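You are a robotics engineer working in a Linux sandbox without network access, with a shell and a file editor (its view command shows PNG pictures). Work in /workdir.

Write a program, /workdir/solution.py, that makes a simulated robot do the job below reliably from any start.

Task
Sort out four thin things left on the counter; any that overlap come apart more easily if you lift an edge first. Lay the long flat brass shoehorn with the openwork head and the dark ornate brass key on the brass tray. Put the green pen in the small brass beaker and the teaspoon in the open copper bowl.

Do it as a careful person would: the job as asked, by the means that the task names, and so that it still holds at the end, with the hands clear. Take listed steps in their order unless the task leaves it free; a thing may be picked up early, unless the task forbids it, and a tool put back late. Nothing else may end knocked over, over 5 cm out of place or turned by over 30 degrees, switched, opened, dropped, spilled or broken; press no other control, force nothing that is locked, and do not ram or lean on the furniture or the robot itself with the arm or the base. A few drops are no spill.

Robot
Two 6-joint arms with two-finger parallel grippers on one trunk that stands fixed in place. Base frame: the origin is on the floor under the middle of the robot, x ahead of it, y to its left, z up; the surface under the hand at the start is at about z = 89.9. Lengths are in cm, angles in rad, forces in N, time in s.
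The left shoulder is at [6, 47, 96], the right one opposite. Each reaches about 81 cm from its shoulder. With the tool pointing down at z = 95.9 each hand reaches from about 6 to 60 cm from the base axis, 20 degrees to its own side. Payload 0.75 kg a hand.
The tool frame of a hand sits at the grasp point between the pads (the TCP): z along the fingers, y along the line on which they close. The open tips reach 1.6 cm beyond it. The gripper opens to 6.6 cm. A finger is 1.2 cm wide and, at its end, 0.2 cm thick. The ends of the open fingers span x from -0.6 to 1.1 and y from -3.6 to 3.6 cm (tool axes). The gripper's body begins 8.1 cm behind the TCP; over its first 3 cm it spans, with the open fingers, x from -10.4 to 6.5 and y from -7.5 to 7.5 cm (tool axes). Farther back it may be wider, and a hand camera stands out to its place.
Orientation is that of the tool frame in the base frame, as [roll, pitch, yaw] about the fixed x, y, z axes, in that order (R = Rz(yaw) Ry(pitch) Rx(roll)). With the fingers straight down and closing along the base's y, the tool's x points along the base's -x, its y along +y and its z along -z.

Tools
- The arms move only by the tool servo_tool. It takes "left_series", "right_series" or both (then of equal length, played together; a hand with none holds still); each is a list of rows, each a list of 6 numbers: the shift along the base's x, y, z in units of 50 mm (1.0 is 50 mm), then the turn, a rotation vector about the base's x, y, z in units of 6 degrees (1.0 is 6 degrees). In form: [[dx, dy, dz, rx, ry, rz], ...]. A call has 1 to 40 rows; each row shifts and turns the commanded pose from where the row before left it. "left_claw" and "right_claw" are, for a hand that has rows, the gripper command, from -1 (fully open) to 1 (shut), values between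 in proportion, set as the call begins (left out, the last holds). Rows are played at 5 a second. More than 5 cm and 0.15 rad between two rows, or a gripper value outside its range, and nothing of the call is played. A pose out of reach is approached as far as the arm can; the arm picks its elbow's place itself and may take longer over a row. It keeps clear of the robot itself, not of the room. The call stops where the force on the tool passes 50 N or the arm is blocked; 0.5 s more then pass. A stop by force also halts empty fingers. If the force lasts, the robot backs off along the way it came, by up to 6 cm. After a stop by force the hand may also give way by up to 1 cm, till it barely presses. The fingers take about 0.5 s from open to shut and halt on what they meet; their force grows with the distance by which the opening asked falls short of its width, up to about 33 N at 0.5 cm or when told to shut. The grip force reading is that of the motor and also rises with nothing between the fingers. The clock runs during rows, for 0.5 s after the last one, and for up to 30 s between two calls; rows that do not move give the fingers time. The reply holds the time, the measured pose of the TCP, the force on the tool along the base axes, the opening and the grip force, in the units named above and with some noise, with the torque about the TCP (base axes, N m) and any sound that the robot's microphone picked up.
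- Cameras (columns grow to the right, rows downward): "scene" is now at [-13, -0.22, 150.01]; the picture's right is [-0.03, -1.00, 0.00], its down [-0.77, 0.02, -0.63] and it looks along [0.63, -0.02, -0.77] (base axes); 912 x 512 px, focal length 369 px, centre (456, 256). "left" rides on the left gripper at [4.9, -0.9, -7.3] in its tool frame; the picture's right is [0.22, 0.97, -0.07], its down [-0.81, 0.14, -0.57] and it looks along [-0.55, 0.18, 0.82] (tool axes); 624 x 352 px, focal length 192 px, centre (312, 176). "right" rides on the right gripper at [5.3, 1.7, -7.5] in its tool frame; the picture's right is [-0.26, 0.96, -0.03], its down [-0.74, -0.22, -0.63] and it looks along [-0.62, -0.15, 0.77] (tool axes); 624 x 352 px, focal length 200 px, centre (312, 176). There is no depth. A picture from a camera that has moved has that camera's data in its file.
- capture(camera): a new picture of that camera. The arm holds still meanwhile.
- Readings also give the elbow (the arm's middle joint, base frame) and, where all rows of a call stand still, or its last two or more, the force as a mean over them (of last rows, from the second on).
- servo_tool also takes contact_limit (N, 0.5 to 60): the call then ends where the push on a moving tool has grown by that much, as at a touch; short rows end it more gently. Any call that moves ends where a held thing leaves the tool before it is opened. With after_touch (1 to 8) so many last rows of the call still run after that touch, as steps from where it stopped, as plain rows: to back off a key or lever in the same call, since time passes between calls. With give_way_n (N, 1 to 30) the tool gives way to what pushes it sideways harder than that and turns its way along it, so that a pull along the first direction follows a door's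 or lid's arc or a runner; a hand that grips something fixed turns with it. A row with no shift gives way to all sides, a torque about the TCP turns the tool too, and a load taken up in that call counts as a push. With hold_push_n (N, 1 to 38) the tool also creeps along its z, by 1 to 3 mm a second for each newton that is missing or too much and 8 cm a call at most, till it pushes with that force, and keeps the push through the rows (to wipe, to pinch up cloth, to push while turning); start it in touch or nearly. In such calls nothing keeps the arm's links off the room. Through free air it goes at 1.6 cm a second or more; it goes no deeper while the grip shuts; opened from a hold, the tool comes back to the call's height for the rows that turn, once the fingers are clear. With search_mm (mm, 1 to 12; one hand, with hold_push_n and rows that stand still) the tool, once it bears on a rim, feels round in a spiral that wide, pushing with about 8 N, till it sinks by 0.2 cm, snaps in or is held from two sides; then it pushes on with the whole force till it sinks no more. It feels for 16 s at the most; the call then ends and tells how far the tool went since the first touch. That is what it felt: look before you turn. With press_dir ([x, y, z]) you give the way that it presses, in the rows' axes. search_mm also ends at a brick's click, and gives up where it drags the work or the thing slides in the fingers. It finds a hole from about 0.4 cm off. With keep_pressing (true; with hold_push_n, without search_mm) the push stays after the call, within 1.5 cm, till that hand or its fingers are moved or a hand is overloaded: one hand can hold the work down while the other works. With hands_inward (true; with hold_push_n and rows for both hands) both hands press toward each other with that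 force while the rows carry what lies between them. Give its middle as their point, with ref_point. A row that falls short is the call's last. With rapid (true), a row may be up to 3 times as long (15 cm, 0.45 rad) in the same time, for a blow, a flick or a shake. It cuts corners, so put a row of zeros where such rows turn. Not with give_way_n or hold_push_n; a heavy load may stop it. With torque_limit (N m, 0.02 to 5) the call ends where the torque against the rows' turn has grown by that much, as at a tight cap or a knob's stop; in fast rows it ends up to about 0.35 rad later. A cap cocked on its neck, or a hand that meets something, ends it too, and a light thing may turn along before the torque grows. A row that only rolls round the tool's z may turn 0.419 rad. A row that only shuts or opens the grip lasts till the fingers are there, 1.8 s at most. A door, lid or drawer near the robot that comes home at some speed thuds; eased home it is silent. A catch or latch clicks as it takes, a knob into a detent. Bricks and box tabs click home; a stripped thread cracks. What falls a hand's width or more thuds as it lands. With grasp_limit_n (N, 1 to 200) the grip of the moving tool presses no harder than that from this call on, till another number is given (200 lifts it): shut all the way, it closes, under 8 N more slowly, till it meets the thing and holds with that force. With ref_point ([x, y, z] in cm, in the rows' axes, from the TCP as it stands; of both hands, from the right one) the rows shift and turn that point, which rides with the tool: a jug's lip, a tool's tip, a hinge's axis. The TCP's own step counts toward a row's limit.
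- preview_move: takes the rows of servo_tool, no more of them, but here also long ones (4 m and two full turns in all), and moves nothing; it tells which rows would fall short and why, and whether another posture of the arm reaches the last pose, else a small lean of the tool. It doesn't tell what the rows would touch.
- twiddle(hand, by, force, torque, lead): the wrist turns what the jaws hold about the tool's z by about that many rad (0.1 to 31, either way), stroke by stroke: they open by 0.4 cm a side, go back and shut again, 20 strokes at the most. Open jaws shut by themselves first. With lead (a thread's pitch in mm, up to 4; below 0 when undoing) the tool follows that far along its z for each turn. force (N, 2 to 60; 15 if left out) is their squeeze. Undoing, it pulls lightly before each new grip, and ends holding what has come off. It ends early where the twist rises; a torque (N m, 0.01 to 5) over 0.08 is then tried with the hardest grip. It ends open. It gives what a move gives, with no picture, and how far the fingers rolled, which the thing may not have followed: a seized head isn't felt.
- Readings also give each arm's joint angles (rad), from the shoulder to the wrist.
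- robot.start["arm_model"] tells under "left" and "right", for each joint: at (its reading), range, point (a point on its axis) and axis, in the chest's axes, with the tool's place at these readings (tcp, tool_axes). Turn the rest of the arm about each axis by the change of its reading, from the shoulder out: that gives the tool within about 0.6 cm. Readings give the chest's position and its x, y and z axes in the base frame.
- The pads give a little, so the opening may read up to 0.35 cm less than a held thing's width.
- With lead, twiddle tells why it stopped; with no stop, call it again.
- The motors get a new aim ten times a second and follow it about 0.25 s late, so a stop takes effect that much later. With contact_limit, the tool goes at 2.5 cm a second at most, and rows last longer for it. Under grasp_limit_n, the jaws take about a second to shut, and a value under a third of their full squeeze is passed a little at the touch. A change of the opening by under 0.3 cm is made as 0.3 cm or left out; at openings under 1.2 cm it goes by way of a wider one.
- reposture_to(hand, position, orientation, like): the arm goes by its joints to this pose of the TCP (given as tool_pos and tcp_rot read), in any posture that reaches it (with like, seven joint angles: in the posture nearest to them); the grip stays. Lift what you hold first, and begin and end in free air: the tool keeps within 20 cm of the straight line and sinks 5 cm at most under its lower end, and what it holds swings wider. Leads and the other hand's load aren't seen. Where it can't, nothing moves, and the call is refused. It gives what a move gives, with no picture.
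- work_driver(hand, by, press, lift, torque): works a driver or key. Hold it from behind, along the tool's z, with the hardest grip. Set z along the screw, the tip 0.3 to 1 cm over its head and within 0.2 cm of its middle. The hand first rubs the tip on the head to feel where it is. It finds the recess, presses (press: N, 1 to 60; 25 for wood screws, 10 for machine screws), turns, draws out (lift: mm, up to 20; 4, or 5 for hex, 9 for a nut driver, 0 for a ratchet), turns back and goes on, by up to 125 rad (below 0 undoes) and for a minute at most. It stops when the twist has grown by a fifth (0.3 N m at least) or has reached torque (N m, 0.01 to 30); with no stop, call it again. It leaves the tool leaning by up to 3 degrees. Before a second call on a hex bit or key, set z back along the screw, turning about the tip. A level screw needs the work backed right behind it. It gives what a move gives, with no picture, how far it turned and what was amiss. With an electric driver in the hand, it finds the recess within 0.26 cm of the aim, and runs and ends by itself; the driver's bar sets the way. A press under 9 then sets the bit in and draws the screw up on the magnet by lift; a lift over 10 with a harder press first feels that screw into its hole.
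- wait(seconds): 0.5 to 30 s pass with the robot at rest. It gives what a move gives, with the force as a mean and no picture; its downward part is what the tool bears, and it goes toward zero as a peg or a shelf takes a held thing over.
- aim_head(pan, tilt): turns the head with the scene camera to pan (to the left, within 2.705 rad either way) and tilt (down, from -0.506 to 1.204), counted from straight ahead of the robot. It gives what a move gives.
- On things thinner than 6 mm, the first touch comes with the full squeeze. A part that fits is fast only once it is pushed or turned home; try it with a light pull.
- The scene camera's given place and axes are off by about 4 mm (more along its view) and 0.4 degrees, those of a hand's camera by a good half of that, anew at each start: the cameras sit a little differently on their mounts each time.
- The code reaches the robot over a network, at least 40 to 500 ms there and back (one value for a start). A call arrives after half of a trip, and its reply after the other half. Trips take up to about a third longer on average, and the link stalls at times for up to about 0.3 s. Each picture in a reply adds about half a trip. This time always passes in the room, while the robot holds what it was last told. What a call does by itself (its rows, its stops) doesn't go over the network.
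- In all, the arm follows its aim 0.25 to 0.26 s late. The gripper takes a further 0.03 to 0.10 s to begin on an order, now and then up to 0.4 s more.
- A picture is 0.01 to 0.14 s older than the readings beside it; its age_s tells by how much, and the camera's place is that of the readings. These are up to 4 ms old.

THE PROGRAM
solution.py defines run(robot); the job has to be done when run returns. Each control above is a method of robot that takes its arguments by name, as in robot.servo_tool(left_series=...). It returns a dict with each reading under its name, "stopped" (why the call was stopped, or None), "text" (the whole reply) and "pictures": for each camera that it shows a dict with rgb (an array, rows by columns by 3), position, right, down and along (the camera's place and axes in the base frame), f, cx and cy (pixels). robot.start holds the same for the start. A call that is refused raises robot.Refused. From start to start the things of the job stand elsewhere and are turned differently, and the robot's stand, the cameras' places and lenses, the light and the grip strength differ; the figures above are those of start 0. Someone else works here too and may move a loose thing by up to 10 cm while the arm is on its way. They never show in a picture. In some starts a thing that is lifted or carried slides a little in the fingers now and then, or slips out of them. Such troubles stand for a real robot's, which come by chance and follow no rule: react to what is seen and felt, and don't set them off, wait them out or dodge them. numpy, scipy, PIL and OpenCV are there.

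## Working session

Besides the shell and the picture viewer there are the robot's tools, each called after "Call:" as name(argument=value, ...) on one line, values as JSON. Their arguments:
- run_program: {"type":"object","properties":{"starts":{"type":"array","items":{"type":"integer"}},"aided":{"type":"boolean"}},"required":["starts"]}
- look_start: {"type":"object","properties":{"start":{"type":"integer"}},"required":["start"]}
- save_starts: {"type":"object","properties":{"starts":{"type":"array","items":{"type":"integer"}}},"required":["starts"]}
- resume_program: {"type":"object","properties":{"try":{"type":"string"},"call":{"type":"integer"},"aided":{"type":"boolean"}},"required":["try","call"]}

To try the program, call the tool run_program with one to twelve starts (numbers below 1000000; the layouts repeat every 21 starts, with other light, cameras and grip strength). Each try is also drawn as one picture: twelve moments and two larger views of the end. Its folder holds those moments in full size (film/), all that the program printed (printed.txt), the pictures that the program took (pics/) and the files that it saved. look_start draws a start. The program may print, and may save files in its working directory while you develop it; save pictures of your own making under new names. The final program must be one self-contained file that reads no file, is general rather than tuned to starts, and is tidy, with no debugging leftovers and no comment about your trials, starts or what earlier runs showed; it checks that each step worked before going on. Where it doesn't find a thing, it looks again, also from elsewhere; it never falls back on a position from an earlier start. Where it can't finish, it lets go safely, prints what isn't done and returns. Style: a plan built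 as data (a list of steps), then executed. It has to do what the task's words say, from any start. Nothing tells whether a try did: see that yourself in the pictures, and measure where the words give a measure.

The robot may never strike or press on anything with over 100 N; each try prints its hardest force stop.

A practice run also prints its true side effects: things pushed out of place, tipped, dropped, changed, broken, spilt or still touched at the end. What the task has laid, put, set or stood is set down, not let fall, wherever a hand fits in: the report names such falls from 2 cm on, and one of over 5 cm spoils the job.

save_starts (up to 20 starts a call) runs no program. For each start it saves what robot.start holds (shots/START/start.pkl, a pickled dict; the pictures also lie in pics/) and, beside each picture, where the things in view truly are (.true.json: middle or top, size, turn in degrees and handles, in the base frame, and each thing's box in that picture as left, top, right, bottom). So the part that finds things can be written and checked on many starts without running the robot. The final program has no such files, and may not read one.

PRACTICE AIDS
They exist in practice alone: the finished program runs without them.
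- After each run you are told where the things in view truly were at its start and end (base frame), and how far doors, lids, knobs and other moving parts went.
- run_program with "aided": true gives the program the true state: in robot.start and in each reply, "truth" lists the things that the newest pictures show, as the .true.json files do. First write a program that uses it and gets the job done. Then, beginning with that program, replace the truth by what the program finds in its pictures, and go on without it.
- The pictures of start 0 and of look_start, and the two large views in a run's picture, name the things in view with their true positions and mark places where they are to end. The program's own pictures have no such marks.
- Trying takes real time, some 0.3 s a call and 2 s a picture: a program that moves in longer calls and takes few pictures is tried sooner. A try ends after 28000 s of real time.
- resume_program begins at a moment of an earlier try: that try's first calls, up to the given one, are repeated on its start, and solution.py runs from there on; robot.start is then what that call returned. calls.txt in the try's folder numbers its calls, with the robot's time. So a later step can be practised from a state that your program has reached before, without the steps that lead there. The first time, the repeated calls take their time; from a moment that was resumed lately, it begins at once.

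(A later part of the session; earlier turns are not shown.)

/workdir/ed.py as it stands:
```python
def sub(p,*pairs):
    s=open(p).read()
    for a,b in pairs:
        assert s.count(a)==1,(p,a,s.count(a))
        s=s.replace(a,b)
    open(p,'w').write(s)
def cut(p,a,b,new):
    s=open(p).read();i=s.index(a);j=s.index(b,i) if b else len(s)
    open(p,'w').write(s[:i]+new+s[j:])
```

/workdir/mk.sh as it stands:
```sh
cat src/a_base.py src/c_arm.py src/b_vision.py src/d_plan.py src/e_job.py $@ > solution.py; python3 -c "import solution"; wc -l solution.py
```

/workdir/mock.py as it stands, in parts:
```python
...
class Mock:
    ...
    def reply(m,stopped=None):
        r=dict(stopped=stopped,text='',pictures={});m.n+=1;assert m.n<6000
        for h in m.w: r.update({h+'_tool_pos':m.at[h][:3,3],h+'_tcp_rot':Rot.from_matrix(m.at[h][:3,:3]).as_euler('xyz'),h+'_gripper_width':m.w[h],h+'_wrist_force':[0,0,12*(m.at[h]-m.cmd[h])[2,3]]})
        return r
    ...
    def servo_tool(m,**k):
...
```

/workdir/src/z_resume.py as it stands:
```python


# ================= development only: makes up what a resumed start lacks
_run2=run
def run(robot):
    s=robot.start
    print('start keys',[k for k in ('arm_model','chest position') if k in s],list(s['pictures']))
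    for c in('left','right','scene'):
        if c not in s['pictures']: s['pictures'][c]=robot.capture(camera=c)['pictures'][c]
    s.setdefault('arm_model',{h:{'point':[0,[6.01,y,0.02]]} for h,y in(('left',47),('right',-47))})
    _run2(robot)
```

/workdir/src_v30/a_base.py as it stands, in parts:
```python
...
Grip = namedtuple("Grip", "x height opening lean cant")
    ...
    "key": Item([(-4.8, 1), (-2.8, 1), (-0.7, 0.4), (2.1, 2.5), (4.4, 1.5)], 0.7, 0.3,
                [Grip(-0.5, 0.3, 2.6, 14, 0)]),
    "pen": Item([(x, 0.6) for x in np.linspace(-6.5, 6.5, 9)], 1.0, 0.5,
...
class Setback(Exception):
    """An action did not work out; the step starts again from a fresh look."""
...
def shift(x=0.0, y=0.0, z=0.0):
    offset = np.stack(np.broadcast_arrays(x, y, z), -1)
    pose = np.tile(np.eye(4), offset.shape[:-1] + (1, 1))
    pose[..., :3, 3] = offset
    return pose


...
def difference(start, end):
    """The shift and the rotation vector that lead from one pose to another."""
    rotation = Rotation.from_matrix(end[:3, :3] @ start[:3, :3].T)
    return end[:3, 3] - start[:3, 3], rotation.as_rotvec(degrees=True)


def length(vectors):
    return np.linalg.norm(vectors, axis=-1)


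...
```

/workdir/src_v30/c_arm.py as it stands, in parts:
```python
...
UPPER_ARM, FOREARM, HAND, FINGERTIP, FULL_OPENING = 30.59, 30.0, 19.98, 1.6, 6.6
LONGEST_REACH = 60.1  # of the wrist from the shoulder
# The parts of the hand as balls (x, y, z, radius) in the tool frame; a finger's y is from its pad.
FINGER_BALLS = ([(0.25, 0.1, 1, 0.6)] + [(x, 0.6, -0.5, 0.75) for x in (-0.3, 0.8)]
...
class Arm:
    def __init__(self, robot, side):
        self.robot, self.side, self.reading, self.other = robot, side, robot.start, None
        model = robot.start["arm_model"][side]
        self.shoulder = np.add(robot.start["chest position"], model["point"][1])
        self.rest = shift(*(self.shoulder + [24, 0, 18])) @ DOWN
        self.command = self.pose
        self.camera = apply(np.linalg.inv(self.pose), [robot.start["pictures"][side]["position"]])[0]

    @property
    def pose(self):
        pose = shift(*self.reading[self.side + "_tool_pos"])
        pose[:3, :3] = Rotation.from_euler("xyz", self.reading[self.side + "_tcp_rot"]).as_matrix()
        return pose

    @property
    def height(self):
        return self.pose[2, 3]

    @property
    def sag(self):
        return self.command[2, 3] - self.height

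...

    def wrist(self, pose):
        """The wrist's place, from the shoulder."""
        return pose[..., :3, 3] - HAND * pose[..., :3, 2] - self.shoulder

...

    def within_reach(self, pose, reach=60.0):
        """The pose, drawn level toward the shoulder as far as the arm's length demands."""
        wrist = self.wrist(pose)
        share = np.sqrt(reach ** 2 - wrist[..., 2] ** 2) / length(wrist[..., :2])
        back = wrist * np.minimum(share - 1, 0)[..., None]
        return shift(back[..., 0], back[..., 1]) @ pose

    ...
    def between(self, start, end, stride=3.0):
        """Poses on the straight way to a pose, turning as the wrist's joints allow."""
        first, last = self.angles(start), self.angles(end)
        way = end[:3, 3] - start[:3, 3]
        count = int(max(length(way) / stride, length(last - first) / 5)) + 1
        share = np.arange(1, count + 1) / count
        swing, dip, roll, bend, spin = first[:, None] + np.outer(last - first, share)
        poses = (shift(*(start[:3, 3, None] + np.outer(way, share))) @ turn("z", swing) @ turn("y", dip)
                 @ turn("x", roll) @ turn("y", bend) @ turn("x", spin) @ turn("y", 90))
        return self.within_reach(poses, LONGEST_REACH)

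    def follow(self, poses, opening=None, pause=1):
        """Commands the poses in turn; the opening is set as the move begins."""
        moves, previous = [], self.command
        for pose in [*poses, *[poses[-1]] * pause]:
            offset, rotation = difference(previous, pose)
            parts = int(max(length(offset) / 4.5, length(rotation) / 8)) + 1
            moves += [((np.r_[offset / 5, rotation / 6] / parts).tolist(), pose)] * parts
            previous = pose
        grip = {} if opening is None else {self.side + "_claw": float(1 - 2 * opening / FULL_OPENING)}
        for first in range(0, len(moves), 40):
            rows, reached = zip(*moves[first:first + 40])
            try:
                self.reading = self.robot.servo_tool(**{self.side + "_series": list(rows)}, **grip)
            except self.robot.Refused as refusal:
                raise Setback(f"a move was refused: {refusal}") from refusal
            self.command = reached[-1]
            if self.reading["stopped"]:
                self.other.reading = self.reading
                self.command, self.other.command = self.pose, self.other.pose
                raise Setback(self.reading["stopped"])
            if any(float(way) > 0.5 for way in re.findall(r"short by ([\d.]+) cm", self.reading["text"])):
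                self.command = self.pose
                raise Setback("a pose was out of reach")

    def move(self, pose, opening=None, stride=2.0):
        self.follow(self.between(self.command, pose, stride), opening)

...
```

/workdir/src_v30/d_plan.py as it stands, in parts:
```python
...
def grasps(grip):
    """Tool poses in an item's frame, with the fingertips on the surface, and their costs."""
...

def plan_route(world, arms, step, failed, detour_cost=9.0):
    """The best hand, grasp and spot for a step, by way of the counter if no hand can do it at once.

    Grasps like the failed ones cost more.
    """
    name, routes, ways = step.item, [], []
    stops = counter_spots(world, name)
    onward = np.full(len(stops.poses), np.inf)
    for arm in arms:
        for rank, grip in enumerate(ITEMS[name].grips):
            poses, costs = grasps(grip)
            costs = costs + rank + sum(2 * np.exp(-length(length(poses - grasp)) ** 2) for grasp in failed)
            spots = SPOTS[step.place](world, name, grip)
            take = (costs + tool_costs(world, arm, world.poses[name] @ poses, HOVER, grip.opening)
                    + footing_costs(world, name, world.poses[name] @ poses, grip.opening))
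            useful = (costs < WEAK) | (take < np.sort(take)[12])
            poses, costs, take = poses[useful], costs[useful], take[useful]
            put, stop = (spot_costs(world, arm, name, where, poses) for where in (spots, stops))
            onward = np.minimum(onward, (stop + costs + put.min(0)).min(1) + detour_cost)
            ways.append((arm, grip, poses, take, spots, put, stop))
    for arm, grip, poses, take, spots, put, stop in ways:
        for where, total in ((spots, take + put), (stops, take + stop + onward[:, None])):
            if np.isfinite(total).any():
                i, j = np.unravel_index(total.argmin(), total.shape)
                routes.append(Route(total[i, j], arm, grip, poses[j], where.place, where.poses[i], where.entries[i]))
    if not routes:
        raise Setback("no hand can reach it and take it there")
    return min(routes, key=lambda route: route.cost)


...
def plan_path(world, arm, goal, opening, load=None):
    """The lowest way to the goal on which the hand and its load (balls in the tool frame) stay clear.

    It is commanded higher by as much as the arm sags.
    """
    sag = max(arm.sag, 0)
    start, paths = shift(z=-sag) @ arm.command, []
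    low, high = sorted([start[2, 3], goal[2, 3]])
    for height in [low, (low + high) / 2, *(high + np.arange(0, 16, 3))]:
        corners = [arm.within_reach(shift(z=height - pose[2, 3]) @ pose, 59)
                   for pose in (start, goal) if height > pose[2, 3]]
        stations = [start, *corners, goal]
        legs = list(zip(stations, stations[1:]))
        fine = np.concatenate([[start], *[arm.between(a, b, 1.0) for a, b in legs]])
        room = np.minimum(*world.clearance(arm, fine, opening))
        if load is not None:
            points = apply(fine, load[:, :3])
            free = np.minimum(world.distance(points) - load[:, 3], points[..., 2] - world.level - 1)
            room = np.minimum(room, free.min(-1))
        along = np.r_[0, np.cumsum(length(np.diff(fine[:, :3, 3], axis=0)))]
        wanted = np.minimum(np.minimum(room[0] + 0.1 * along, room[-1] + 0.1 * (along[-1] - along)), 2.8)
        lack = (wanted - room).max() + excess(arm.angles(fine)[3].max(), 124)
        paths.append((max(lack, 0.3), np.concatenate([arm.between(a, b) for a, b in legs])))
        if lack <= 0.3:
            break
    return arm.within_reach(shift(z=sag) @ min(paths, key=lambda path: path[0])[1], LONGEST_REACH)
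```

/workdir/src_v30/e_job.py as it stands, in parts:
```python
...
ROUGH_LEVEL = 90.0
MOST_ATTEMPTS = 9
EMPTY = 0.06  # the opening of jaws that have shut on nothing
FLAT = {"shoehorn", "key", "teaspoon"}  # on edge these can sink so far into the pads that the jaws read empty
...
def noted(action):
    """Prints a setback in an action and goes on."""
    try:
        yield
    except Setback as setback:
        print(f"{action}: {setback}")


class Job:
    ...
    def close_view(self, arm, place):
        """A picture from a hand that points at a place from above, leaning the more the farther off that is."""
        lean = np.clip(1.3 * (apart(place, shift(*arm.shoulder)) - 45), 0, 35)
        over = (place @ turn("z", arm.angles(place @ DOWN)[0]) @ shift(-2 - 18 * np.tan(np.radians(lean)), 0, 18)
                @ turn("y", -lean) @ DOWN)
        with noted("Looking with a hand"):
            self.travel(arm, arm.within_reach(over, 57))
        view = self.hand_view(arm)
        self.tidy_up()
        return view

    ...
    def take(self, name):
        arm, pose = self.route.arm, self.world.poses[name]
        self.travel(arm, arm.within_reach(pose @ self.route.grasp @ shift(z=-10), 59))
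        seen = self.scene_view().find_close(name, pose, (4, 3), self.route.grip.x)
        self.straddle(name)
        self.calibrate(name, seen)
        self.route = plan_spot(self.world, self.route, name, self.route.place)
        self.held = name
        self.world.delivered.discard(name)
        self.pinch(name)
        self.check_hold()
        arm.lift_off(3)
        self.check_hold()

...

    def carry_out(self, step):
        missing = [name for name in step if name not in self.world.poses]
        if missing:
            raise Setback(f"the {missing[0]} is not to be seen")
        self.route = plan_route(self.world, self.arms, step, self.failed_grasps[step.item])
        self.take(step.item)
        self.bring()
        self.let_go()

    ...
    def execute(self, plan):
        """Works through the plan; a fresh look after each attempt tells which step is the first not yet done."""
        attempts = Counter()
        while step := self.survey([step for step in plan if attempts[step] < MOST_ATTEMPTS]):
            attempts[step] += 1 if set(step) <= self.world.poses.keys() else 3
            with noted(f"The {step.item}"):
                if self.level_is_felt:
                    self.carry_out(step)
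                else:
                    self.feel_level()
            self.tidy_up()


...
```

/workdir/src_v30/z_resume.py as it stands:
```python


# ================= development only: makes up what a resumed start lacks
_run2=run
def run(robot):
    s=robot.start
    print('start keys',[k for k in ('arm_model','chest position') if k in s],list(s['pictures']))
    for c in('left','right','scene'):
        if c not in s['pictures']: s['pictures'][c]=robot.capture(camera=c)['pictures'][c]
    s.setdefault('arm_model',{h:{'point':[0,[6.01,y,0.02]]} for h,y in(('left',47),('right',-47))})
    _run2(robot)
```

```bash
cd /workdir && cat src/b_vision.py; ls; ls tries 2>/dev/null | tail -30
```

```text
# ---------------------------------------------------------------- vision

# How a material stands out from its surroundings: weights on lightness, greenness, warmth and detail,
# and where these are compared: cm inside an outline, and pixels outside it.
Material = namedtuple("Material", "weights inside outside", defaults=[0.25, 1.7])
BRASS, DARK_BRASS = Material((-1, 6, 4, 1)), Material((-2.6, 4, 1, 0.5))
EMBOSSED, BRASS_ON_BRASS = Material((-1, 5, 3, 1.1), outside=4.5), Material((-5, -4, 8, 0))
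GREEN, BLACK, STEEL = Material((0, 1.8, -1, 0)), Material((-1.5, -1, -2.2, 0)), Material((0.3, -2.5, -4, 0), outside=3)
TARNISH, SMOOTH_FLOOR = Material((0, 12, -1.5, 0), 0.7, 2.3), Material((0, 0, 0, -2), 4.8, 0)
GOLD, COPPER, LIT = [Material(weights, 0.7, 2.3) for weights in [(-0.2, 3, 1.8, 0), (0, -2, 3, 0), (3, 0, 0, 0)]]

# One half of each thing's outline as (x, y, z, material of the stretch that ends there).
# For the round vessels x points away from the camera.
OUTLINES = {
    "shoehorn": [(-12, 0, 0.3, None), (-11.8, 0.8, 0.4, EMBOSSED), (-11.1, 1.13, 0.4, EMBOSSED),
                 (-4.5, 0.38, 0.35, EMBOSSED), (3.5, 0.38, 0.35, EMBOSSED), (4.6, 1.7, 0.35, EMBOSSED),
                 (6.1, 2.4, 0.35, EMBOSSED), (7.7, 2.4, 0.35, EMBOSSED), (9.2, 1.7, 0.35, EMBOSSED),
                 (10, 0.7, 0.35, EMBOSSED)],
    "key": [(-5.8, 0, 0.3, None), (-5.5, 0.75, 0.3, BRASS), (-4.75, 1.05, 0.3, BRASS), (-4, 0.75, 0.3, BRASS),
            (-3.7, 0.32, 0.3, None), (1.1, 0.36, 0.3, DARK_BRASS), (1.1, 1.6, 0.3, DARK_BRASS),
            (1.7, 2.5, 0.3, DARK_BRASS), (2.6, 2.5, 0.3, DARK_BRASS), (3.2, 1.7, 0.3, DARK_BRASS),
            (3.6, 1.2, 0.3, None), (4.5, 1.55, 0.3, DARK_BRASS), (5.4, 1.1, 0.3, DARK_BRASS),
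            (5.8, 0, 0.3, DARK_BRASS)],
    "pen": [(-6.3, 0, 0.5, None), (-6.2, 0.42, 0.5, GREEN), (-3, 0.52, 0.5, GREEN), (1.75, 0.52, 0.5, GREEN),
            (5.15, 0.5, 0.5, BLACK), (6.6, 0.2, 0.5, STEEL)],
    "teaspoon": [(-7, 0, 0.1, None), (-6.6, 0.38, 0.1, STEEL), (-1.9, 0.32, 0.6, STEEL), (2.4, 0.25, 1.2, STEEL),
                 (3.2, 1, 1.1, STEEL), (4.5, 1.42, 1.1, STEEL), (6.2, 1, 1.2, STEEL), (7, 0, 1.2, STEEL)],
    "tray": [(-13, 0, 0.9, None), (-13, 8.2, 0.9, TARNISH), (-12.2, 9, 0.9, None), (12.2, 9, 0.9, TARNISH),
             (13, 8.2, 0.9, None), (13, 0, 0.9, TARNISH),
             (-12.7, 0, 0.9, None), (-12.7, 4, 0.9, SMOOTH_FLOOR), (-9, 8.7, 0.9, None), (9, 8.7, 0.9, SMOOTH_FLOOR),
             (12.7, 4, 0.9, None), (12.7, 0, 0.9, SMOOTH_FLOOR)],
    "beaker": [(-2.5, 0, 1, None), (-1.9, 1.7, 1, GOLD), (-0.7, 2.6, 2, GOLD), (-0.2, 3.2, 7.5, GOLD),
               (2.2, 2.4, 7.5, GOLD), (3.3, 0, 7.5, GOLD)],
    "bowl": [(-5.2, 0, 0.5, None), (-4.5, 2.7, 0.5, COPPER), (-3.2, 4.6, 1.5, COPPER), (-1.9, 5.7, 5, COPPER),
             (1.4, 5.4, 5, COPPER), (3.9, 3.4, 5, COPPER), (5, 0, 5, COPPER)],
    "counter edge": [(0, 0, 0, None), (0, 36, 0, LIT)],
}
OUTLINES["shoehorn on tray"] = [(x, y, z, BRASS_ON_BRASS) for x, y, z, _ in OUTLINES["shoehorn"]]
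WORKSPACE = shift(45)  # the middle of the arms' reach
LANDMARKS = ["counter edge", "beaker", "bowl", "tray"]
# The corners of a finger in the tool frame, y from its pad.
FINGER_CORNERS = np.array([(x, y, z) for back, front, thickness, z in
                           [(-0.5, 0.9, 0.2, 1.6), (-1.6, 2, 3.7, -3.2), (-1.7, 2.1, 4, -5), (-1.6, 2, 3.2, -7)]
                           for x in (back, front) for y in (0, thickness)])

Match = namedtuple("Match", "score pose")


def best(matches):
    return max(matches, key=lambda match: match.score)


def stretches(points):
    return np.stack([points[:-1], points[1:]], 1)


def probes(name, pixel):
    """Points inside and outside both sides of an outline (n x 4 x 3), and the weights of their cues."""
    spacing = 1.2 if name in LANDMARKS else 0.8
    points, weights = [], []
    for (*start, _), (*end, material) in zip(OUTLINES[name], OUTLINES[name][1:]):
        if material is None:
            continue
        way = np.subtract(end, start)
        normal = np.array([-way[1], way[0] + way[2], 0]) / np.hypot(way[1], way[0] + way[2])
        count = int(length(way) / spacing + 1.5)
        for share in (np.arange(count) + 0.5) / count:
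            edge = start + share * way
            pair = np.array([edge - material.inside * normal, edge + (0.15 + material.outside * pixel) * normal])
            points.append([*pair, *(pair * [1, -1, 1])])
            weights.append(material.weights)
    return np.array(points), np.float32(weights)


def evidence(inside_left, outside_left, inside_right, outside_right):
    """How much the contrasts on the two sides speak for a thing being there; 0 where they are hidden."""
    left, right = inside_left - outside_left, inside_right - outside_right
    both = 0.7 * np.tanh(np.fmin(left, right)) + 0.3 * np.tanh(np.fmax(left, right)) - 0.25
    return np.nan_to_num(np.where(np.isnan(left + right), both / 2, both))


class View:
    """A picture as lightness, greenness, warmth and detail, with NaN where the robot is in the way."""

    def __init__(self, picture, offset=0.0):
        self.position, self.focus = np.add(picture["position"], offset), picture["f"]
        self.axes = np.array([picture["right"], picture["down"], picture["along"]])
        self.centre = np.array([picture["cx"], picture["cy"]]) - 0.5
        logs = np.log(cv2.GaussianBlur(np.float32(picture["rgb"]), (0, 0), 0.7) + 8)
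        colours = logs @ np.float32([[1 / 3, 1 / 3, 1 / 3], [-1, 2, -1], [1, 0, -1]]).T
        slope = cv2.GaussianBlur(np.hypot(*np.gradient(colours[..., 0])), (0, 0), 0.7)
        self.cues = np.dstack([colours, np.log(slope + 0.02)])

    def project(self, points):
        local = (points - self.position) @ self.axes.T
        return self.centre + self.focus * local[..., :2] / np.maximum(local[..., 2:], 0.1)

    def hide(self, corners):
        cv2.fillConvexPoly(self.cues, cv2.convexHull(np.int32(self.project(corners))), (np.nan,) * 4)

    def hide_fingers(self, arm):
        for side in (-1, 1):
            self.hide(apply(arm.pose, (FINGER_CORNERS + [0, arm.opening / 2 - 0.1, 0]) * [1, side, 1]))

    def hide_balls(self, centres, radii):
        directions = np.column_stack(combinations([-1, -0.35, 0.35, 1], [-1, 0, 1], [-1, 0, 1]))
        for centre, radius in zip(centres, radii):
            self.hide(centre + radius * directions / length(directions)[:, None])

    def sample(self, points):
        pixels = np.float32(self.project(points)).reshape(len(points), -1, 2)
        cues = cv2.remap(self.cues, pixels, None, cv2.INTER_LINEAR, borderValue=(np.nan,) * 4)
        return cues.reshape(*points.shape[:-1], 4)

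    def pixel_size(self, pose):
        return length(pose[:3, 3] - self.position) / self.focus

    def scores(self, name, poses):
        points, weights = probes(name, self.pixel_size(poses[0]))
        cues = self.sample(apply(poses, points.reshape(-1, 3))).reshape(len(poses), -1, 4, 4)
        return evidence(*np.einsum("nmkc,mc->knm", cues, weights)).mean(-1)

    def search(self, name, middle, reach, yaws, cell, **fit):
        """The best match of a thing lying level, on a grid round the middle (a pose)."""
        points, weights = probes(name, self.pixel_size(middle))
        border = int(length(points[..., :2]).max() / cell) + 2
        half = np.int32(np.divide(reach, cell))
        x, y = np.meshgrid(*[cell * np.arange(-n, n + 1) for n in half + border], indexing="ij")
        layers = {z: self.sample(apply(middle, np.dstack([x, y, np.full_like(x, z)])))
                  for z in set(np.round(points[:, 0, 2] * 4) / 4)}
        maps = [layers[np.round(probe[0, 2] * 4) / 4] @ weight for probe, weight in zip(points, weights)]
        matches = []
        for yaw in yaws:
            cells = np.int32(np.round(apply(turn("z", yaw), points)[..., :2] / cell)) + border
            total = 0
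            for cue, probe in zip(maps, cells):
                total += evidence(*[cue[i:i + 2 * half[0] + 1, j:j + 2 * half[1] + 1] for i, j in probe])
            place = cell * (np.unravel_index(total.argmax(), total.shape) - half)
            matches.append(Match(total.max() / len(points), middle @ shift(*place) @ turn("z", yaw)))
        distinct = []
        for _, pose in sorted(matches, key=lambda match: -match.score):
            if all(length((pose - other) @ [12, 0, 0, 1]) > 2 for other in distinct):
                distinct.append(pose)
        return best(self.refine(name, pose, **fit) for pose in distinct[:6])

    def refine(self, name, pose, spread=(0.3, 0.3, 0, 0, 0, 3), pivot=0.0):
        """Fits the outline closely. The spread is the likely shift and turn along x, y and z about the pivot."""
        random = np.random.default_rng(0)
        mean, width = np.zeros(7), np.ones(7)
        for _ in range(12):
            samples = mean + width * random.standard_normal((300, 7))
            samples[0] = mean
            x, y, z, roll, pitch, yaw, growth = (samples * [*spread, 0.025]).T
            poses = pose @ shift(x + pivot, y, z) @ turn("z", yaw) @ turn("y", pitch) @ turn("x", roll)
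            sizes = np.eye(4) + growth[:, None, None] * np.diag([1, 1, 1, 0])
            scores = self.scores(name, poses @ sizes @ shift(-pivot))
            elite = samples[np.argsort(0.004 * (samples ** 2).sum(1) - scores)[:30]]
            mean, width = elite.mean(0), 0.4 * width + 0.6 * elite.std(0)
        return Match(scores[0], poses[0] @ shift(-pivot))

    def find(self, name, level):
        """The best match within the arms' reach."""
        if name == "counter edge":
            return self.search(name, shift(29, 0, level), (10, 0), np.arange(-30, 30, 0.5), 0.3)
        if name == "tray":
            return self.search(name, shift(56, 0, level), (25, 46), np.arange(0, 180, 4), 0.5)
        if name in WALLS:
            return self.search(name, shift(54, 0, level), (23, 46), [-15, 0, 15, 30], 0.4)
        return self.search(name, WORKSPACE @ shift(z=level), (25, 48), np.arange(0, 360, 4), 0.3)

    def find_around(self, name, middle):
        """The best match near a place, of an item that may lean on something."""
        return self.search(name, middle, (12, 12), np.arange(0, 360, 3), 0.25, spread=(0.3, 0.3, 0.2, 4, 4, 3))

    def find_on_tray(self, name, tray):
        name = "shoehorn on tray" if name == "shoehorn" else name
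        return self.search(name, tray @ shift(z=FLOORS["tray"]), TRAY_FLOOR_HALF, np.arange(0, 360, 2), 0.2)

    def find_close(self, name, pose, reach, pivot):
        """The best match in a close view of an item that should be near this pose."""
        return best(self.search(look, pose, reach, np.arange(-16, 17, 2), 0.15, spread=(0.6, 0.25, 0.1, 0, 3, 2),
                                pivot=pivot) for look in OUTLINES if look.startswith(name))

    def facing(self, name, axes):
        """Poses of an item that lies along the x of these poses and shows the camera its outline."""
        camera = apply(np.linalg.inv(axes), [self.position])[..., 0, :]
        return axes @ turn("x", np.degrees(np.arctan2(-camera[..., 1], camera[..., 2]))) @ shift(z=-ITEMS[name].height)

    def find_held(self, name, pose):
        middle = self.facing(name, pose @ shift(z=ITEMS[name].height))
        return self.search(name, middle, (2.5, 3), np.arange(-24, 25, 2), 0.15)

    def find_in_vessel(self, name, vessel, vessel_pose):
        """The best match of an item that stands on a vessel's floor and leans on its rim."""
        radius, height = WALLS[vessel][-1]
        foot, aside, yaw, end = combinations(np.arange(0.6 - radius, 2.1, 0.5), np.arange(-2, 2.1, 0.4),
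                                             np.arange(0, 360, 4), [0, 180])
        tilt = np.degrees(np.arctan2(height - FLOORS[vessel], radius - 0.5 - foot))
        poses = (vessel_pose @ turn("z", yaw) @ shift(foot, aside, FLOORS[vessel]) @ turn("y", -tilt)
                 @ shift(7) @ turn("z", end))
        camera = apply(np.linalg.inv(poses), [self.position])[:, 0]
        poses = self.facing(name, poses)
        scores = np.concatenate([self.scores(name, batch) for batch in np.array_split(poses, 20)])
        scores *= length(camera[:, 1:]) / length(camera)
        return Match(scores.max(), poses[scores.argmax()])

    def hide_thing(self, name, pose, full=False):
        """Keeps what has been found from being taken for something else; of the tray, only its rim."""
        if name == "counter edge":
            patches = [[(x, y, 0) for x in (-12, 0.3) for y in (-60, 60)]]
        elif name == "tray":
            corners = np.array([(1, 1, 1), (-1, 1, 1), (-1, -1, 1), (1, -1, 1), (1, 1, 1)]) * [*TRAY_HALF, 0.9]
            patches = [np.r_[side * [0.82, 0.68, 1], side * [1.02, 1.03, 1]] for side in stretches(corners)]
        elif name in WALLS:
            wall = [(radius, 0, height) for radius, height in (FULL_WALLS if full else WALLS)[name]]
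            patches = [np.concatenate(apply(turn("z", np.arange(0, 360, 20)), wall))]
        else:
            half = np.array([point[:3] for point in OUTLINES[name]], float)
            patches = [np.r_[stretch, stretch * [1, -1, 1]] for stretch in stretches(half)]
        for patch in patches:
            self.hide(apply(pose, patch))
dev.py
e.py
ed.py
endv.py
ev.py
mk.sh
mkclose.py
mkset.py
mock.py
mont.py
pics
probe_head.txt
rep.py
runs
shots
solution.py
solution_v26.py
solution_v30.py
src
src_v15
src_v21
src_v23
src_v24
src_v25
src_v26
src_v30
start0
sv.py
t1.py
t10.py
t11.py
t12.py
t13.py
t14.py
t15.py
t16.py
t17.py
t18.py
t19.py
t2.py
t20.py
t21.py
t22.py
t23.py
t24.py
t25.py
t26.py
t27.py
t28.py
t29.py
t3.py
t30.py
t31.py
t32.py
t33.py
t34.py
t35.py
t36.py
t37.py
t38.py
t39.py
t4.py
t5.py
t50.py
t51.py
t52.py
t53.py
t6.py
t7.py
t8.py
t9.py
tmp
trace.py
x.py
```

```bash
cd /workdir && cat > e.py <<'EOF'
from ed import *
sub('src/c_arm.py',
("LONGEST_REACH = 60.1  # of the wrist from the shoulder\n",
 "EASY_REACH, LONGEST_REACH = 58.0, 60.0  # of the wrist from the shoulder\n"
 "STRAIGHT_ELBOW = 0.2  # the joint's reading in rad; below it the elbow is overstretched and locks\n"),
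('''    def wrist(self, pose):
''','''    @property
    def elbow(self):
        return self.reading[self.side + "_joint angles"][3]

    def wrist(self, pose):
'''),
("def within_reach(self, pose, reach=60.0):","def within_reach(self, pose, reach=LONGEST_REACH):"),
('''        return self.within_reach(poses, LONGEST_REACH)
''','''        reach = np.interp(share, [0, 1], length(self.wrist(np.array([start, end]))))
        return self.within_reach(poses, np.clip(reach, EASY_REACH, LONGEST_REACH))
'''))
cut('src/c_arm.py','    def follow(self','    def move(self','''    def play(self, poses, opening=None, pause=1):
        """Commands the poses in turn and sets the opening as the move begins; gives what went wrong, if anything."""
        moves, previous = [], self.command
        for pose in [*poses, *[poses[-1]] * pause]:
            offset, rotation = difference(previous, pose)
            parts = int(max(length(offset) / 4.5, length(rotation) / 8)) + 1
            moves += [((np.r_[offset / 5, rotation / 6] / parts).tolist(), pose)] * parts
            previous = pose
        grip = {} if opening is None else {self.side + "_claw": float(1 - 2 * opening / FULL_OPENING)}
        for first in range(0, len(moves), 40):
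            rows, reached = zip(*moves[first:first + 40])
            try:
                self.reading = self.robot.servo_tool(**{self.side + "_series": list(rows)}, **grip)
            except self.robot.Refused as refusal:
                return f"a move was refused: {refusal}"
            self.command = reached[-1]
            if self.reading["stopped"]:
                self.other.reading = self.reading
                self.command, self.other.command = self.pose, self.other.pose
                return self.reading["stopped"]
            if any(float(way) > 0.5 for way in re.findall(r"short by ([\\d.]+) cm", self.reading["text"])):
                self.command = self.pose
                return "a pose was out of reach"
        return None

    def follow(self, poses, opening=None, pause=1):
        trouble = self.play(poses, opening, pause)
        if self.elbow < STRAIGHT_ELBOW + 0.1 * bool(trouble):
            self.unlock()
            raise Setback("the elbow was overstretched")
        if trouble:
            raise Setback(trouble)

    def unlock(self):
        """Bends an overstretched elbow back: at full stretch the arm rises, and quick steps down throw it over."""
        beyond = shift(*(self.wrist(self.pose) * [0.2, 0.2, 0])) @ self.pose
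        for rises in [np.arange(1, 7), [3], [0]] * 4:
            self.play(self.within_reach(shift(z=rises) @ beyond, UPPER_ARM + FOREARM + 0.05))
            if len(rises) == 1 and self.elbow > STRAIGHT_ELBOW:
                self.play([self.within_reach(self.command, EASY_REACH + 1)])
                return

''')
sub('src/d_plan.py',
("shift(z=height - pose[2, 3]) @ pose, 59)","shift(z=height - pose[2, 3]) @ pose, EASY_REACH)"),
("key=lambda path: path[0])[1], LONGEST_REACH)","key=lambda path: path[0])[1])"),
("def plan_route(world, arms, step, failed, detour_cost=9.0):","def plan_route(world, arms, step, failed, nudge, detour_cost=9.0):"),
("    Grasps like the failed ones cost more.\n","    Grasps like the failed ones cost more, and all grips are moved along the item by the nudge.\n"),
("""            poses, costs = grasps(grip)
            costs = costs + rank""","""            grip = grip._replace(x=grip.x + nudge)
            poses, costs = grasps(grip)
            costs = costs + rank"""))
sub('src/e_job.py',
("MOST_ATTEMPTS = 9\n","MOST_ATTEMPTS = 12\nNUDGES = [0, 0, 0.25, 0.25, -0.25, -0.25] * 2  # how far the grip is moved along the item at each attempt\n"),
("arm.within_reach(over, 57)","arm.within_reach(over, EASY_REACH)"),
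("@ shift(z=-10), 59))","@ shift(z=-10), EASY_REACH))"),
("def carry_out(self, step):","def carry_out(self, step, nudge):"),
("self.failed_grasps[step.item])","self.failed_grasps[step.item], nudge)"),
("""            attempts[step] += 1 if set(step) <= self.world.poses.keys() else 3
""","""            nudge = NUDGES[attempts[step]]
            attempts[step] += 1 if set(step) <= self.world.poses.keys() else 4
"""),
("self.carry_out(step)","self.carry_out(step, nudge)"))
sub('src/a_base.py',("Grip(-0.5, 0.3, 2.6, 14, 0)","Grip(-0.15, 0.3, 2.6, 14, 0)"))
sub('mock.py',("h+'_gripper_width':m.w[h],","h+'_gripper_width':m.w[h],h+'_joint angles':[1]*7,"))
EOF
python3 e.py && sh mk.sh && awk 'length>120' solution.py; python3 mock.py 0 3,slip 5,move
```

```text
1189 solution.py
== start 0 []
Done: shoehorn to the tray
Done: key to the tray
Done: pen to the beaker
Done: teaspoon to the bowl
  calls 168 inside {'pen': 'beaker', 'teaspoon': 'bowl'} [0.4, -0.2] 4s
== start 3 ['slip']
  [slip pen]
  [slip teaspoon]
Done: shoehorn to the tray
Done: key to the tray
Done: pen to the beaker
Done: teaspoon to the bowl
  calls 168 inside {'pen': 'beaker', 'teaspoon': 'bowl'} [0.4, 0.0] 4s
== start 5 ['move']
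  [move tray]
  [move teaspoon]
  [move tray]
  [move bowl]
  [move bowl]
  [move shoehorn]
  [move teaspoon]
  [move tray]
  [move key]
  [move tray]
  [move shoehorn]
  [move shoehorn]
Done: shoehorn to the tray
Done: key to the tray
Done: pen to the beaker
Done: teaspoon to the bowl
  calls 290 inside {'pen': 'beaker', 'teaspoon': 'bowl'} [3.0, -1.7] 7s
```

```bash
cd /workdir && cat > src/z_unl.py <<'EOF'


def run(robot):
    job=Job(robot)
    arm=min(job.arms,key=lambda a:a.elbow)
    P=Arm.play
    def play(a,*x,**k):
        t=P(a,*x,**k);r=a.reading;h=a.side
        print(h,r['time'],str(t)[:30],*[f"{r[h+'_'+k]}" for k in('tool_pos','wrist_force','gripper_width')],'q',a.elbow,'cmd',a.command[:3,3].round(2),length(a.wrist(a.command)).round(2))
        return t
    Arm.play=play
    print('start',arm.side,arm.elbow,arm.pose[:3,3],length(arm.wrist(arm.pose)))
    for i in range(3):
        with noted('in'):
            arm.move(arm.within_reach(arm.pose,55));break
EOF
sh mk.sh src/z_unl.py src/z_resume.py; sed -n 150,175p runs/030_start228/calls.txt | cut -c1-200; sed -n 136,152p runs/030_start260/calls.txt | cut -c1-200
```

```text
1215 solution.py
150 305.9 s servo_tool
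151 307.0 s servo_tool
152 308.2 s servo_tool
153 309.5 s servo_tool
154 309.8 s capture
155 311.9 s servo_tool
156 313.8 s servo_tool
157 315.6 s servo_tool
158 319.6 s servo_tool
159 320.8 s servo_tool
160 322.2 s servo_tool
161 324.1 s servo_tool
162 325.8 s servo_tool
163 327.8 s servo_tool
164 329.6 s servo_tool
165 331.5 s servo_tool
166 332.9 s servo_tool
167 334.7 s servo_tool
168 336.4 s servo_tool
169 338.3 s servo_tool
170 338.6 s capture
171 349.9 s servo_tool
172 350.9 s servo_tool
173 352.7 s servo_tool
174 354.5 s servo_tool
175 356.4 s servo_tool
136 266.1 s servo_tool
137 267.8 s servo_tool
138 276.7 s servo_tool
139 280.5 s servo_tool
140 282.6 s servo_tool
141 282.9 s capture
142 283.5 s capture
143 285.9 s servo_tool
144 286.1 s capture
145 288.2 s servo_tool
146 289.6 s servo_tool
147 289.9 s capture
148 290.5 s capture
149 292.9 s servo_tool
150 293.2 s capture
151 295.2 s servo_tool
152 296.6 s servo_tool
```

Call:
resume_program(try="030_start228", call=158)

```text
start 228: the program ran to its end; ended at 338 s after 14 calls; force stops 3, the hardest at 50 N; side effects: teaspoon is still touched; picture: runs/044_start228/film.png
truly, at the start (base frame, cm): brass big key middle [46.3, -26.2, 91.2], turned -84.0 degrees; tarnished brass tray middle [65.1, -26.2, 91.7], turned -84.0 degrees; teaspoon middle [51.5, -12.1, 91.7], turned -84.0 degrees; copper weighing bowl middle [61.7, -3.4, 93.5], turned 150.0 degrees; brass shoehorn middle [45.4, -14.0, 91.2], turned -4.0 degrees; pen middle [38.1, 6.6, 91.5], turned 30.0 degrees; brass beaker middle [51.2, 11.0, 94.7], turned -93.0 degrees; coin middle [49.4, 61.1, 91.1], turned -84.0 degrees; gift card middle [30.0, 72.5, 91.0], turned -4.0 degrees; card reader enter key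 middle [51.8, 66.2, 93.4], slid to -0.0 (shut 0.0, open 0.2); coin middle [53.3, 62.1, 91.1], turned -84.0 degrees; card reader cancel key middle [50.9, 69.4, 93.4], slid to -0.0 (shut 0.0, open 0.2); card reader five key middle [54.5, 68.7, 94.0], slid to -0.0 (shut 0.0, open 0.2); card reader middle [58.5, 69.7, 93.6], turned -76.0 degrees
truly, at the end (base frame, cm): brass big key middle [63.1, -31.1, 91.5], turned -156.0 degrees; tarnished brass tray middle [65.1, -26.2, 91.7], turned -84.0 degrees; teaspoon middle [50.8, -10.9, 106.1], turned -118.0 degrees; copper weighing bowl middle [61.7, -3.4, 93.5], turned 150.0 degrees; brass shoehorn middle [65.8, -27.3, 92.1], turned -146.0 degrees; pen middle [51.2, 8.8, 98.0], turned 86.0 degrees; brass beaker middle [51.2, 10.9, 94.7], turned -93.0 degrees; red polishing bar middle [78.3, -2.3, 92.4], turned -41.0 degrees; coin middle [49.4, 61.1, 91.1], turned -84.0 degrees; gift card middle [30.0, 72.5, 91.0], turned -4.0 degrees; steel stove kettle lid middle [86.2, -18.3, 104.5], turned -174.0 degrees; counter kettle bail middle [86.4, -18.3, 108.8], turned to 0.0 degrees (shut 0.0, open 70.0); steel stove kettle middle [84.4, -18.5, 97.1], turned -174.0 degrees; card reader enter key middle [51.8, 66.2, 93.4], slid to -0.0 (shut 0.0, open 0.2); coin middle [53.3, 62.1, 91.1], turned -84.0 degrees; card reader cancel key middle [50.9, 69.4, 93.4], slid to -0.0 (shut 0.0, open 0.2)
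truly, parts that move: card reader enter key slides from 0 (shut) to 2 (open) mm: -0 at the start, -0 to -0 on the way, -0 at the end; card reader cancel key slides from 0 (shut) to 2 (open) mm: -0 at the start, -0 to -0 on the way, -0 at the end; card reader five key slides from 0 (shut) to 2 (open) mm: -0 at the start, -0 to -0 on the way, -0 at the end; counter kettle bail turns from 0 (shut) to 70 (open) degrees: 0 at the start, 0 to 0 on the way, 0 at the end
start keys ['arm_model', 'chest position'] []
start right 0.131 [ 56.52  -6.81 105.21] 60.56066820938571
right 322.2 stopped in row 2 (right hand): [56.26, -7.07, 104.8] [13.0, 8.8, 10.4] 0.45 q 0.14 cmd [ 56.26  -7.07 104.8 ] 60.56
right 324.4 None [54.03, -8.7, 109.11] [-2.6, -3.1, -10.0] 0.45 q 0.157 cmd [ 53.67  -8.97 110.8 ] 60.64
right 325.6 None [54.94, -8.04, 108.39] [2.0, 0.1, 7.6] 0.45 q 0.161 cmd [ 55.09  -7.93 107.8 ] 60.64
right 326.8 None [56.09, -7.2, 104.14] [24.4, 17.8, 19.0] 0.45 q 0.134 cmd [ 56.34  -7.01 104.8 ] 60.64
right 328.6 a pose was out of reach [55.08, -7.95, 107.19] [-0.6, 0.7, -10.0] 0.45 q 0.162 cmd [ 55.08  -7.95 107.19] 60.61
right 329.8 None [54.78, -8.11, 108.77] [2.9, 3.1, -0.1] 0.45 q 0.159 cmd [ 55.09  -7.93 107.8 ] 60.64
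right 331.1 stopped in row 2 (right hand): [55.43, -7.71, 105.11] [23.1, 17.8, 16.2] 0.45 q 0.131 cmd [ 55.43  -7.71 105.11] 60.58
right 333.3 None [54.18, -8.6, 110.08] [3.3, 2.7, -7.8] 0.45 q 0.192 cmd [ 53.67  -8.97 110.8 ] 60.64
right 334.5 None [55.07, -7.97, 108.92] [-0.1, -0.3, 2.3] 0.45 q 0.208 cmd [ 55.09  -7.93 107.8 ] 60.64
right 335.8 None [53.92, -8.81, 106.91] [29.1, 22.3, 12.5] 0.45 q 0.654 cmd [ 53.58  -9.04 107.8 ] 59.0
in: the elbow was overstretched
right 337.4 None [50.59, -11.31, 106.56] [22.4, 15.2, 9.9] 0.45 q 1.047 cmd [ 50.2  -11.54 106.91] 55.0
```

Call:
resume_program(try="030_start260", call=143)

```text
start 260: the program ran to its end; ended at 300 s after 11 calls; force stops 0; side effects: pen is still touched; picture: runs/045_start260/film.png
truly, at the start (base frame, cm): brass big key middle [48.7, -27.6, 90.7], turned -83.0 degrees; tarnished brass tray middle [67.5, -27.4, 91.2], turned -83.0 degrees; teaspoon middle [53.9, -13.4, 91.1], turned -83.0 degrees; copper weighing bowl middle [60.2, -4.5, 92.9], turned -86.0 degrees; brass shoehorn middle [47.8, -15.3, 90.7], turned -3.0 degrees; pen middle [33.5, -6.0, 90.9], turned 84.0 degrees; brass beaker middle [66.3, 6.1, 94.2], turned 121.0 degrees; gift card middle [31.9, 71.1, 90.5], turned -3.0 degrees; coin middle [51.3, 59.8, 90.5], turned -83.0 degrees; card reader enter key middle [53.7, 64.9, 92.9], slid to -0.0 (shut 0.0, open 0.2); coin middle [55.3, 60.7, 90.5], turned -83.0 degrees; card reader cancel key middle [52.9, 68.1, 92.9], slid to -0.0 (shut 0.0, open 0.2); card reader five key middle [56.4, 67.3, 93.5], slid to -0.0 (shut 0.0, open 0.2)
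truly, at the end (base frame, cm): brass big key middle [64.3, -32.9, 91.0], turned -165.0 degrees; tarnished brass tray middle [67.0, -28.0, 91.2], turned -82.0 degrees; teaspoon middle [53.9, -13.4, 91.1], turned -83.0 degrees; copper weighing bowl middle [60.2, -4.5, 92.9], turned -86.0 degrees; brass shoehorn middle [67.5, -28.3, 91.2], turned -142.0 degrees; pen middle [60.2, 9.2, 112.5], turned -108.0 degrees; brass beaker middle [66.3, 6.1, 94.2], turned 121.0 degrees; beeswax bar middle [76.6, 16.0, 91.8], turned -34.0 degrees; red polishing bar middle [83.7, -0.4, 91.8], turned -90.0 degrees; shop scale tare button middle [73.8, 36.7, 96.9], slid to -0.0 (shut 0.0, open 0.2); counter pressure cooker clamp screw middle [96.6, 8.2, 118.4], turned to -0.0 degrees (shut 0.0, open 1080.0); counter clamp spindle middle [96.6, 8.2, 112.4], slid to -0.0 (shut 0.0, open 1.6); pressure cooker valve weight middle [96.2, 11.8, 109.1], turned -83.0 degrees; counter pressure cooker yoke middle [96.6, 8.2, 110.2], turned to 0.0 degrees (shut 0.0, open 70.0); pressure cooker lid middle [96.6, 8.2, 108.0], turned -83.0 degrees; loose brass pestle middle [89.5, -7.9, 97.1], turned -76.0 degrees
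truly, parts that move: card reader enter key slides from 0 (shut) to 2 (open) mm: -0 at the start, -0 to -0 on the way, -0 at the end; card reader cancel key slides from 0 (shut) to 2 (open) mm: -0 at the start, -0 to -0 on the way, -0 at the end; card reader five key slides from 0 (shut) to 2 (open) mm: -0 at the start, -0 to -0 on the way, -0 at the end; right stock cupboard door turns from 0 (shut) to 108 (open) degrees: 0 at the start, 0 to 0 on the way, 0 at the end; counter kettle bail turns from 0 (shut) to 70 (open) degrees: -0 at the start, -0 to -0 on the way, -0 at the end; left hot plate heat dial turns from 210 (shut) to 0 (open) degrees: 210 at the start, 210 to 210 on the way, 210 at the end; counter pressure cooker clamp screw turns from 0 (shut) to 1080 (open) degrees: -0 at the start, -0 to -0 on the way, -0 at the end; counter clamp spindle slides from 0 (shut) to 16 (open) mm: -0 at the start, -0 to -0 on the way, -0 at the end
start keys ['arm_model', 'chest position'] []
start left 0.019 [ 66.07   5.58 112.4 ] 60.34514434513183
left 289.9 stopped in row 8 (left hand):  [66.09, 5.57, 112.12] [-10.3, 6.5, -6.0] 0.84 q 0.026 cmd [ 66.09   5.57 112.12] 60.33
left 291.5 a pose was out of reach [65.66, 5.79, 113.36] [4.4, -0.7, -8.9] 0.84 q 0.194 cmd [ 65.66   5.79 113.36] 60.57
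left 292.7 None [65.18, 6.07, 115.2] [4.6, -0.6, -8.7] 0.84 q 0.195 cmd [ 65.21   6.04 115.12] 60.64
left 293.9 None [65.57, 5.9, 115.47] [-1.8, 1.3, 4.5] 0.84 q 0.197 cmd [ 66.39   5.41 112.12] 60.64
left 295.4 a pose was out of reach [65.23, 6.19, 115.11] [8.0, -2.1, -5.7] 0.84 q 0.22 cmd [ 65.23   6.19 115.11] 60.58
left 296.6 None [65.18, 6.15, 115.16] [6.5, -2.9, -6.2] 0.84 q 0.218 cmd [ 65.21   6.04 115.12] 60.64
left 297.9 None [63.45, 6.92, 115.18] [33.2, -15.6, 9.8] 0.84 q 0.649 cmd [ 63.6    6.9  115.12] 59.0
in: the elbow was overstretched
left 299.6 None [59.15, 9.06, 115.78] [24.1, -12.4, 6.5] 0.84 q 1.056 cmd [ 59.44   9.07 115.18] 55.0
```

```bash
cd /workdir && sh mk.sh && awk 'length>120' solution.py; cp solution.py solution_v46.py; rm -rf src_v46; cp -r src src_v46
```

```text
1189 solution.py
```

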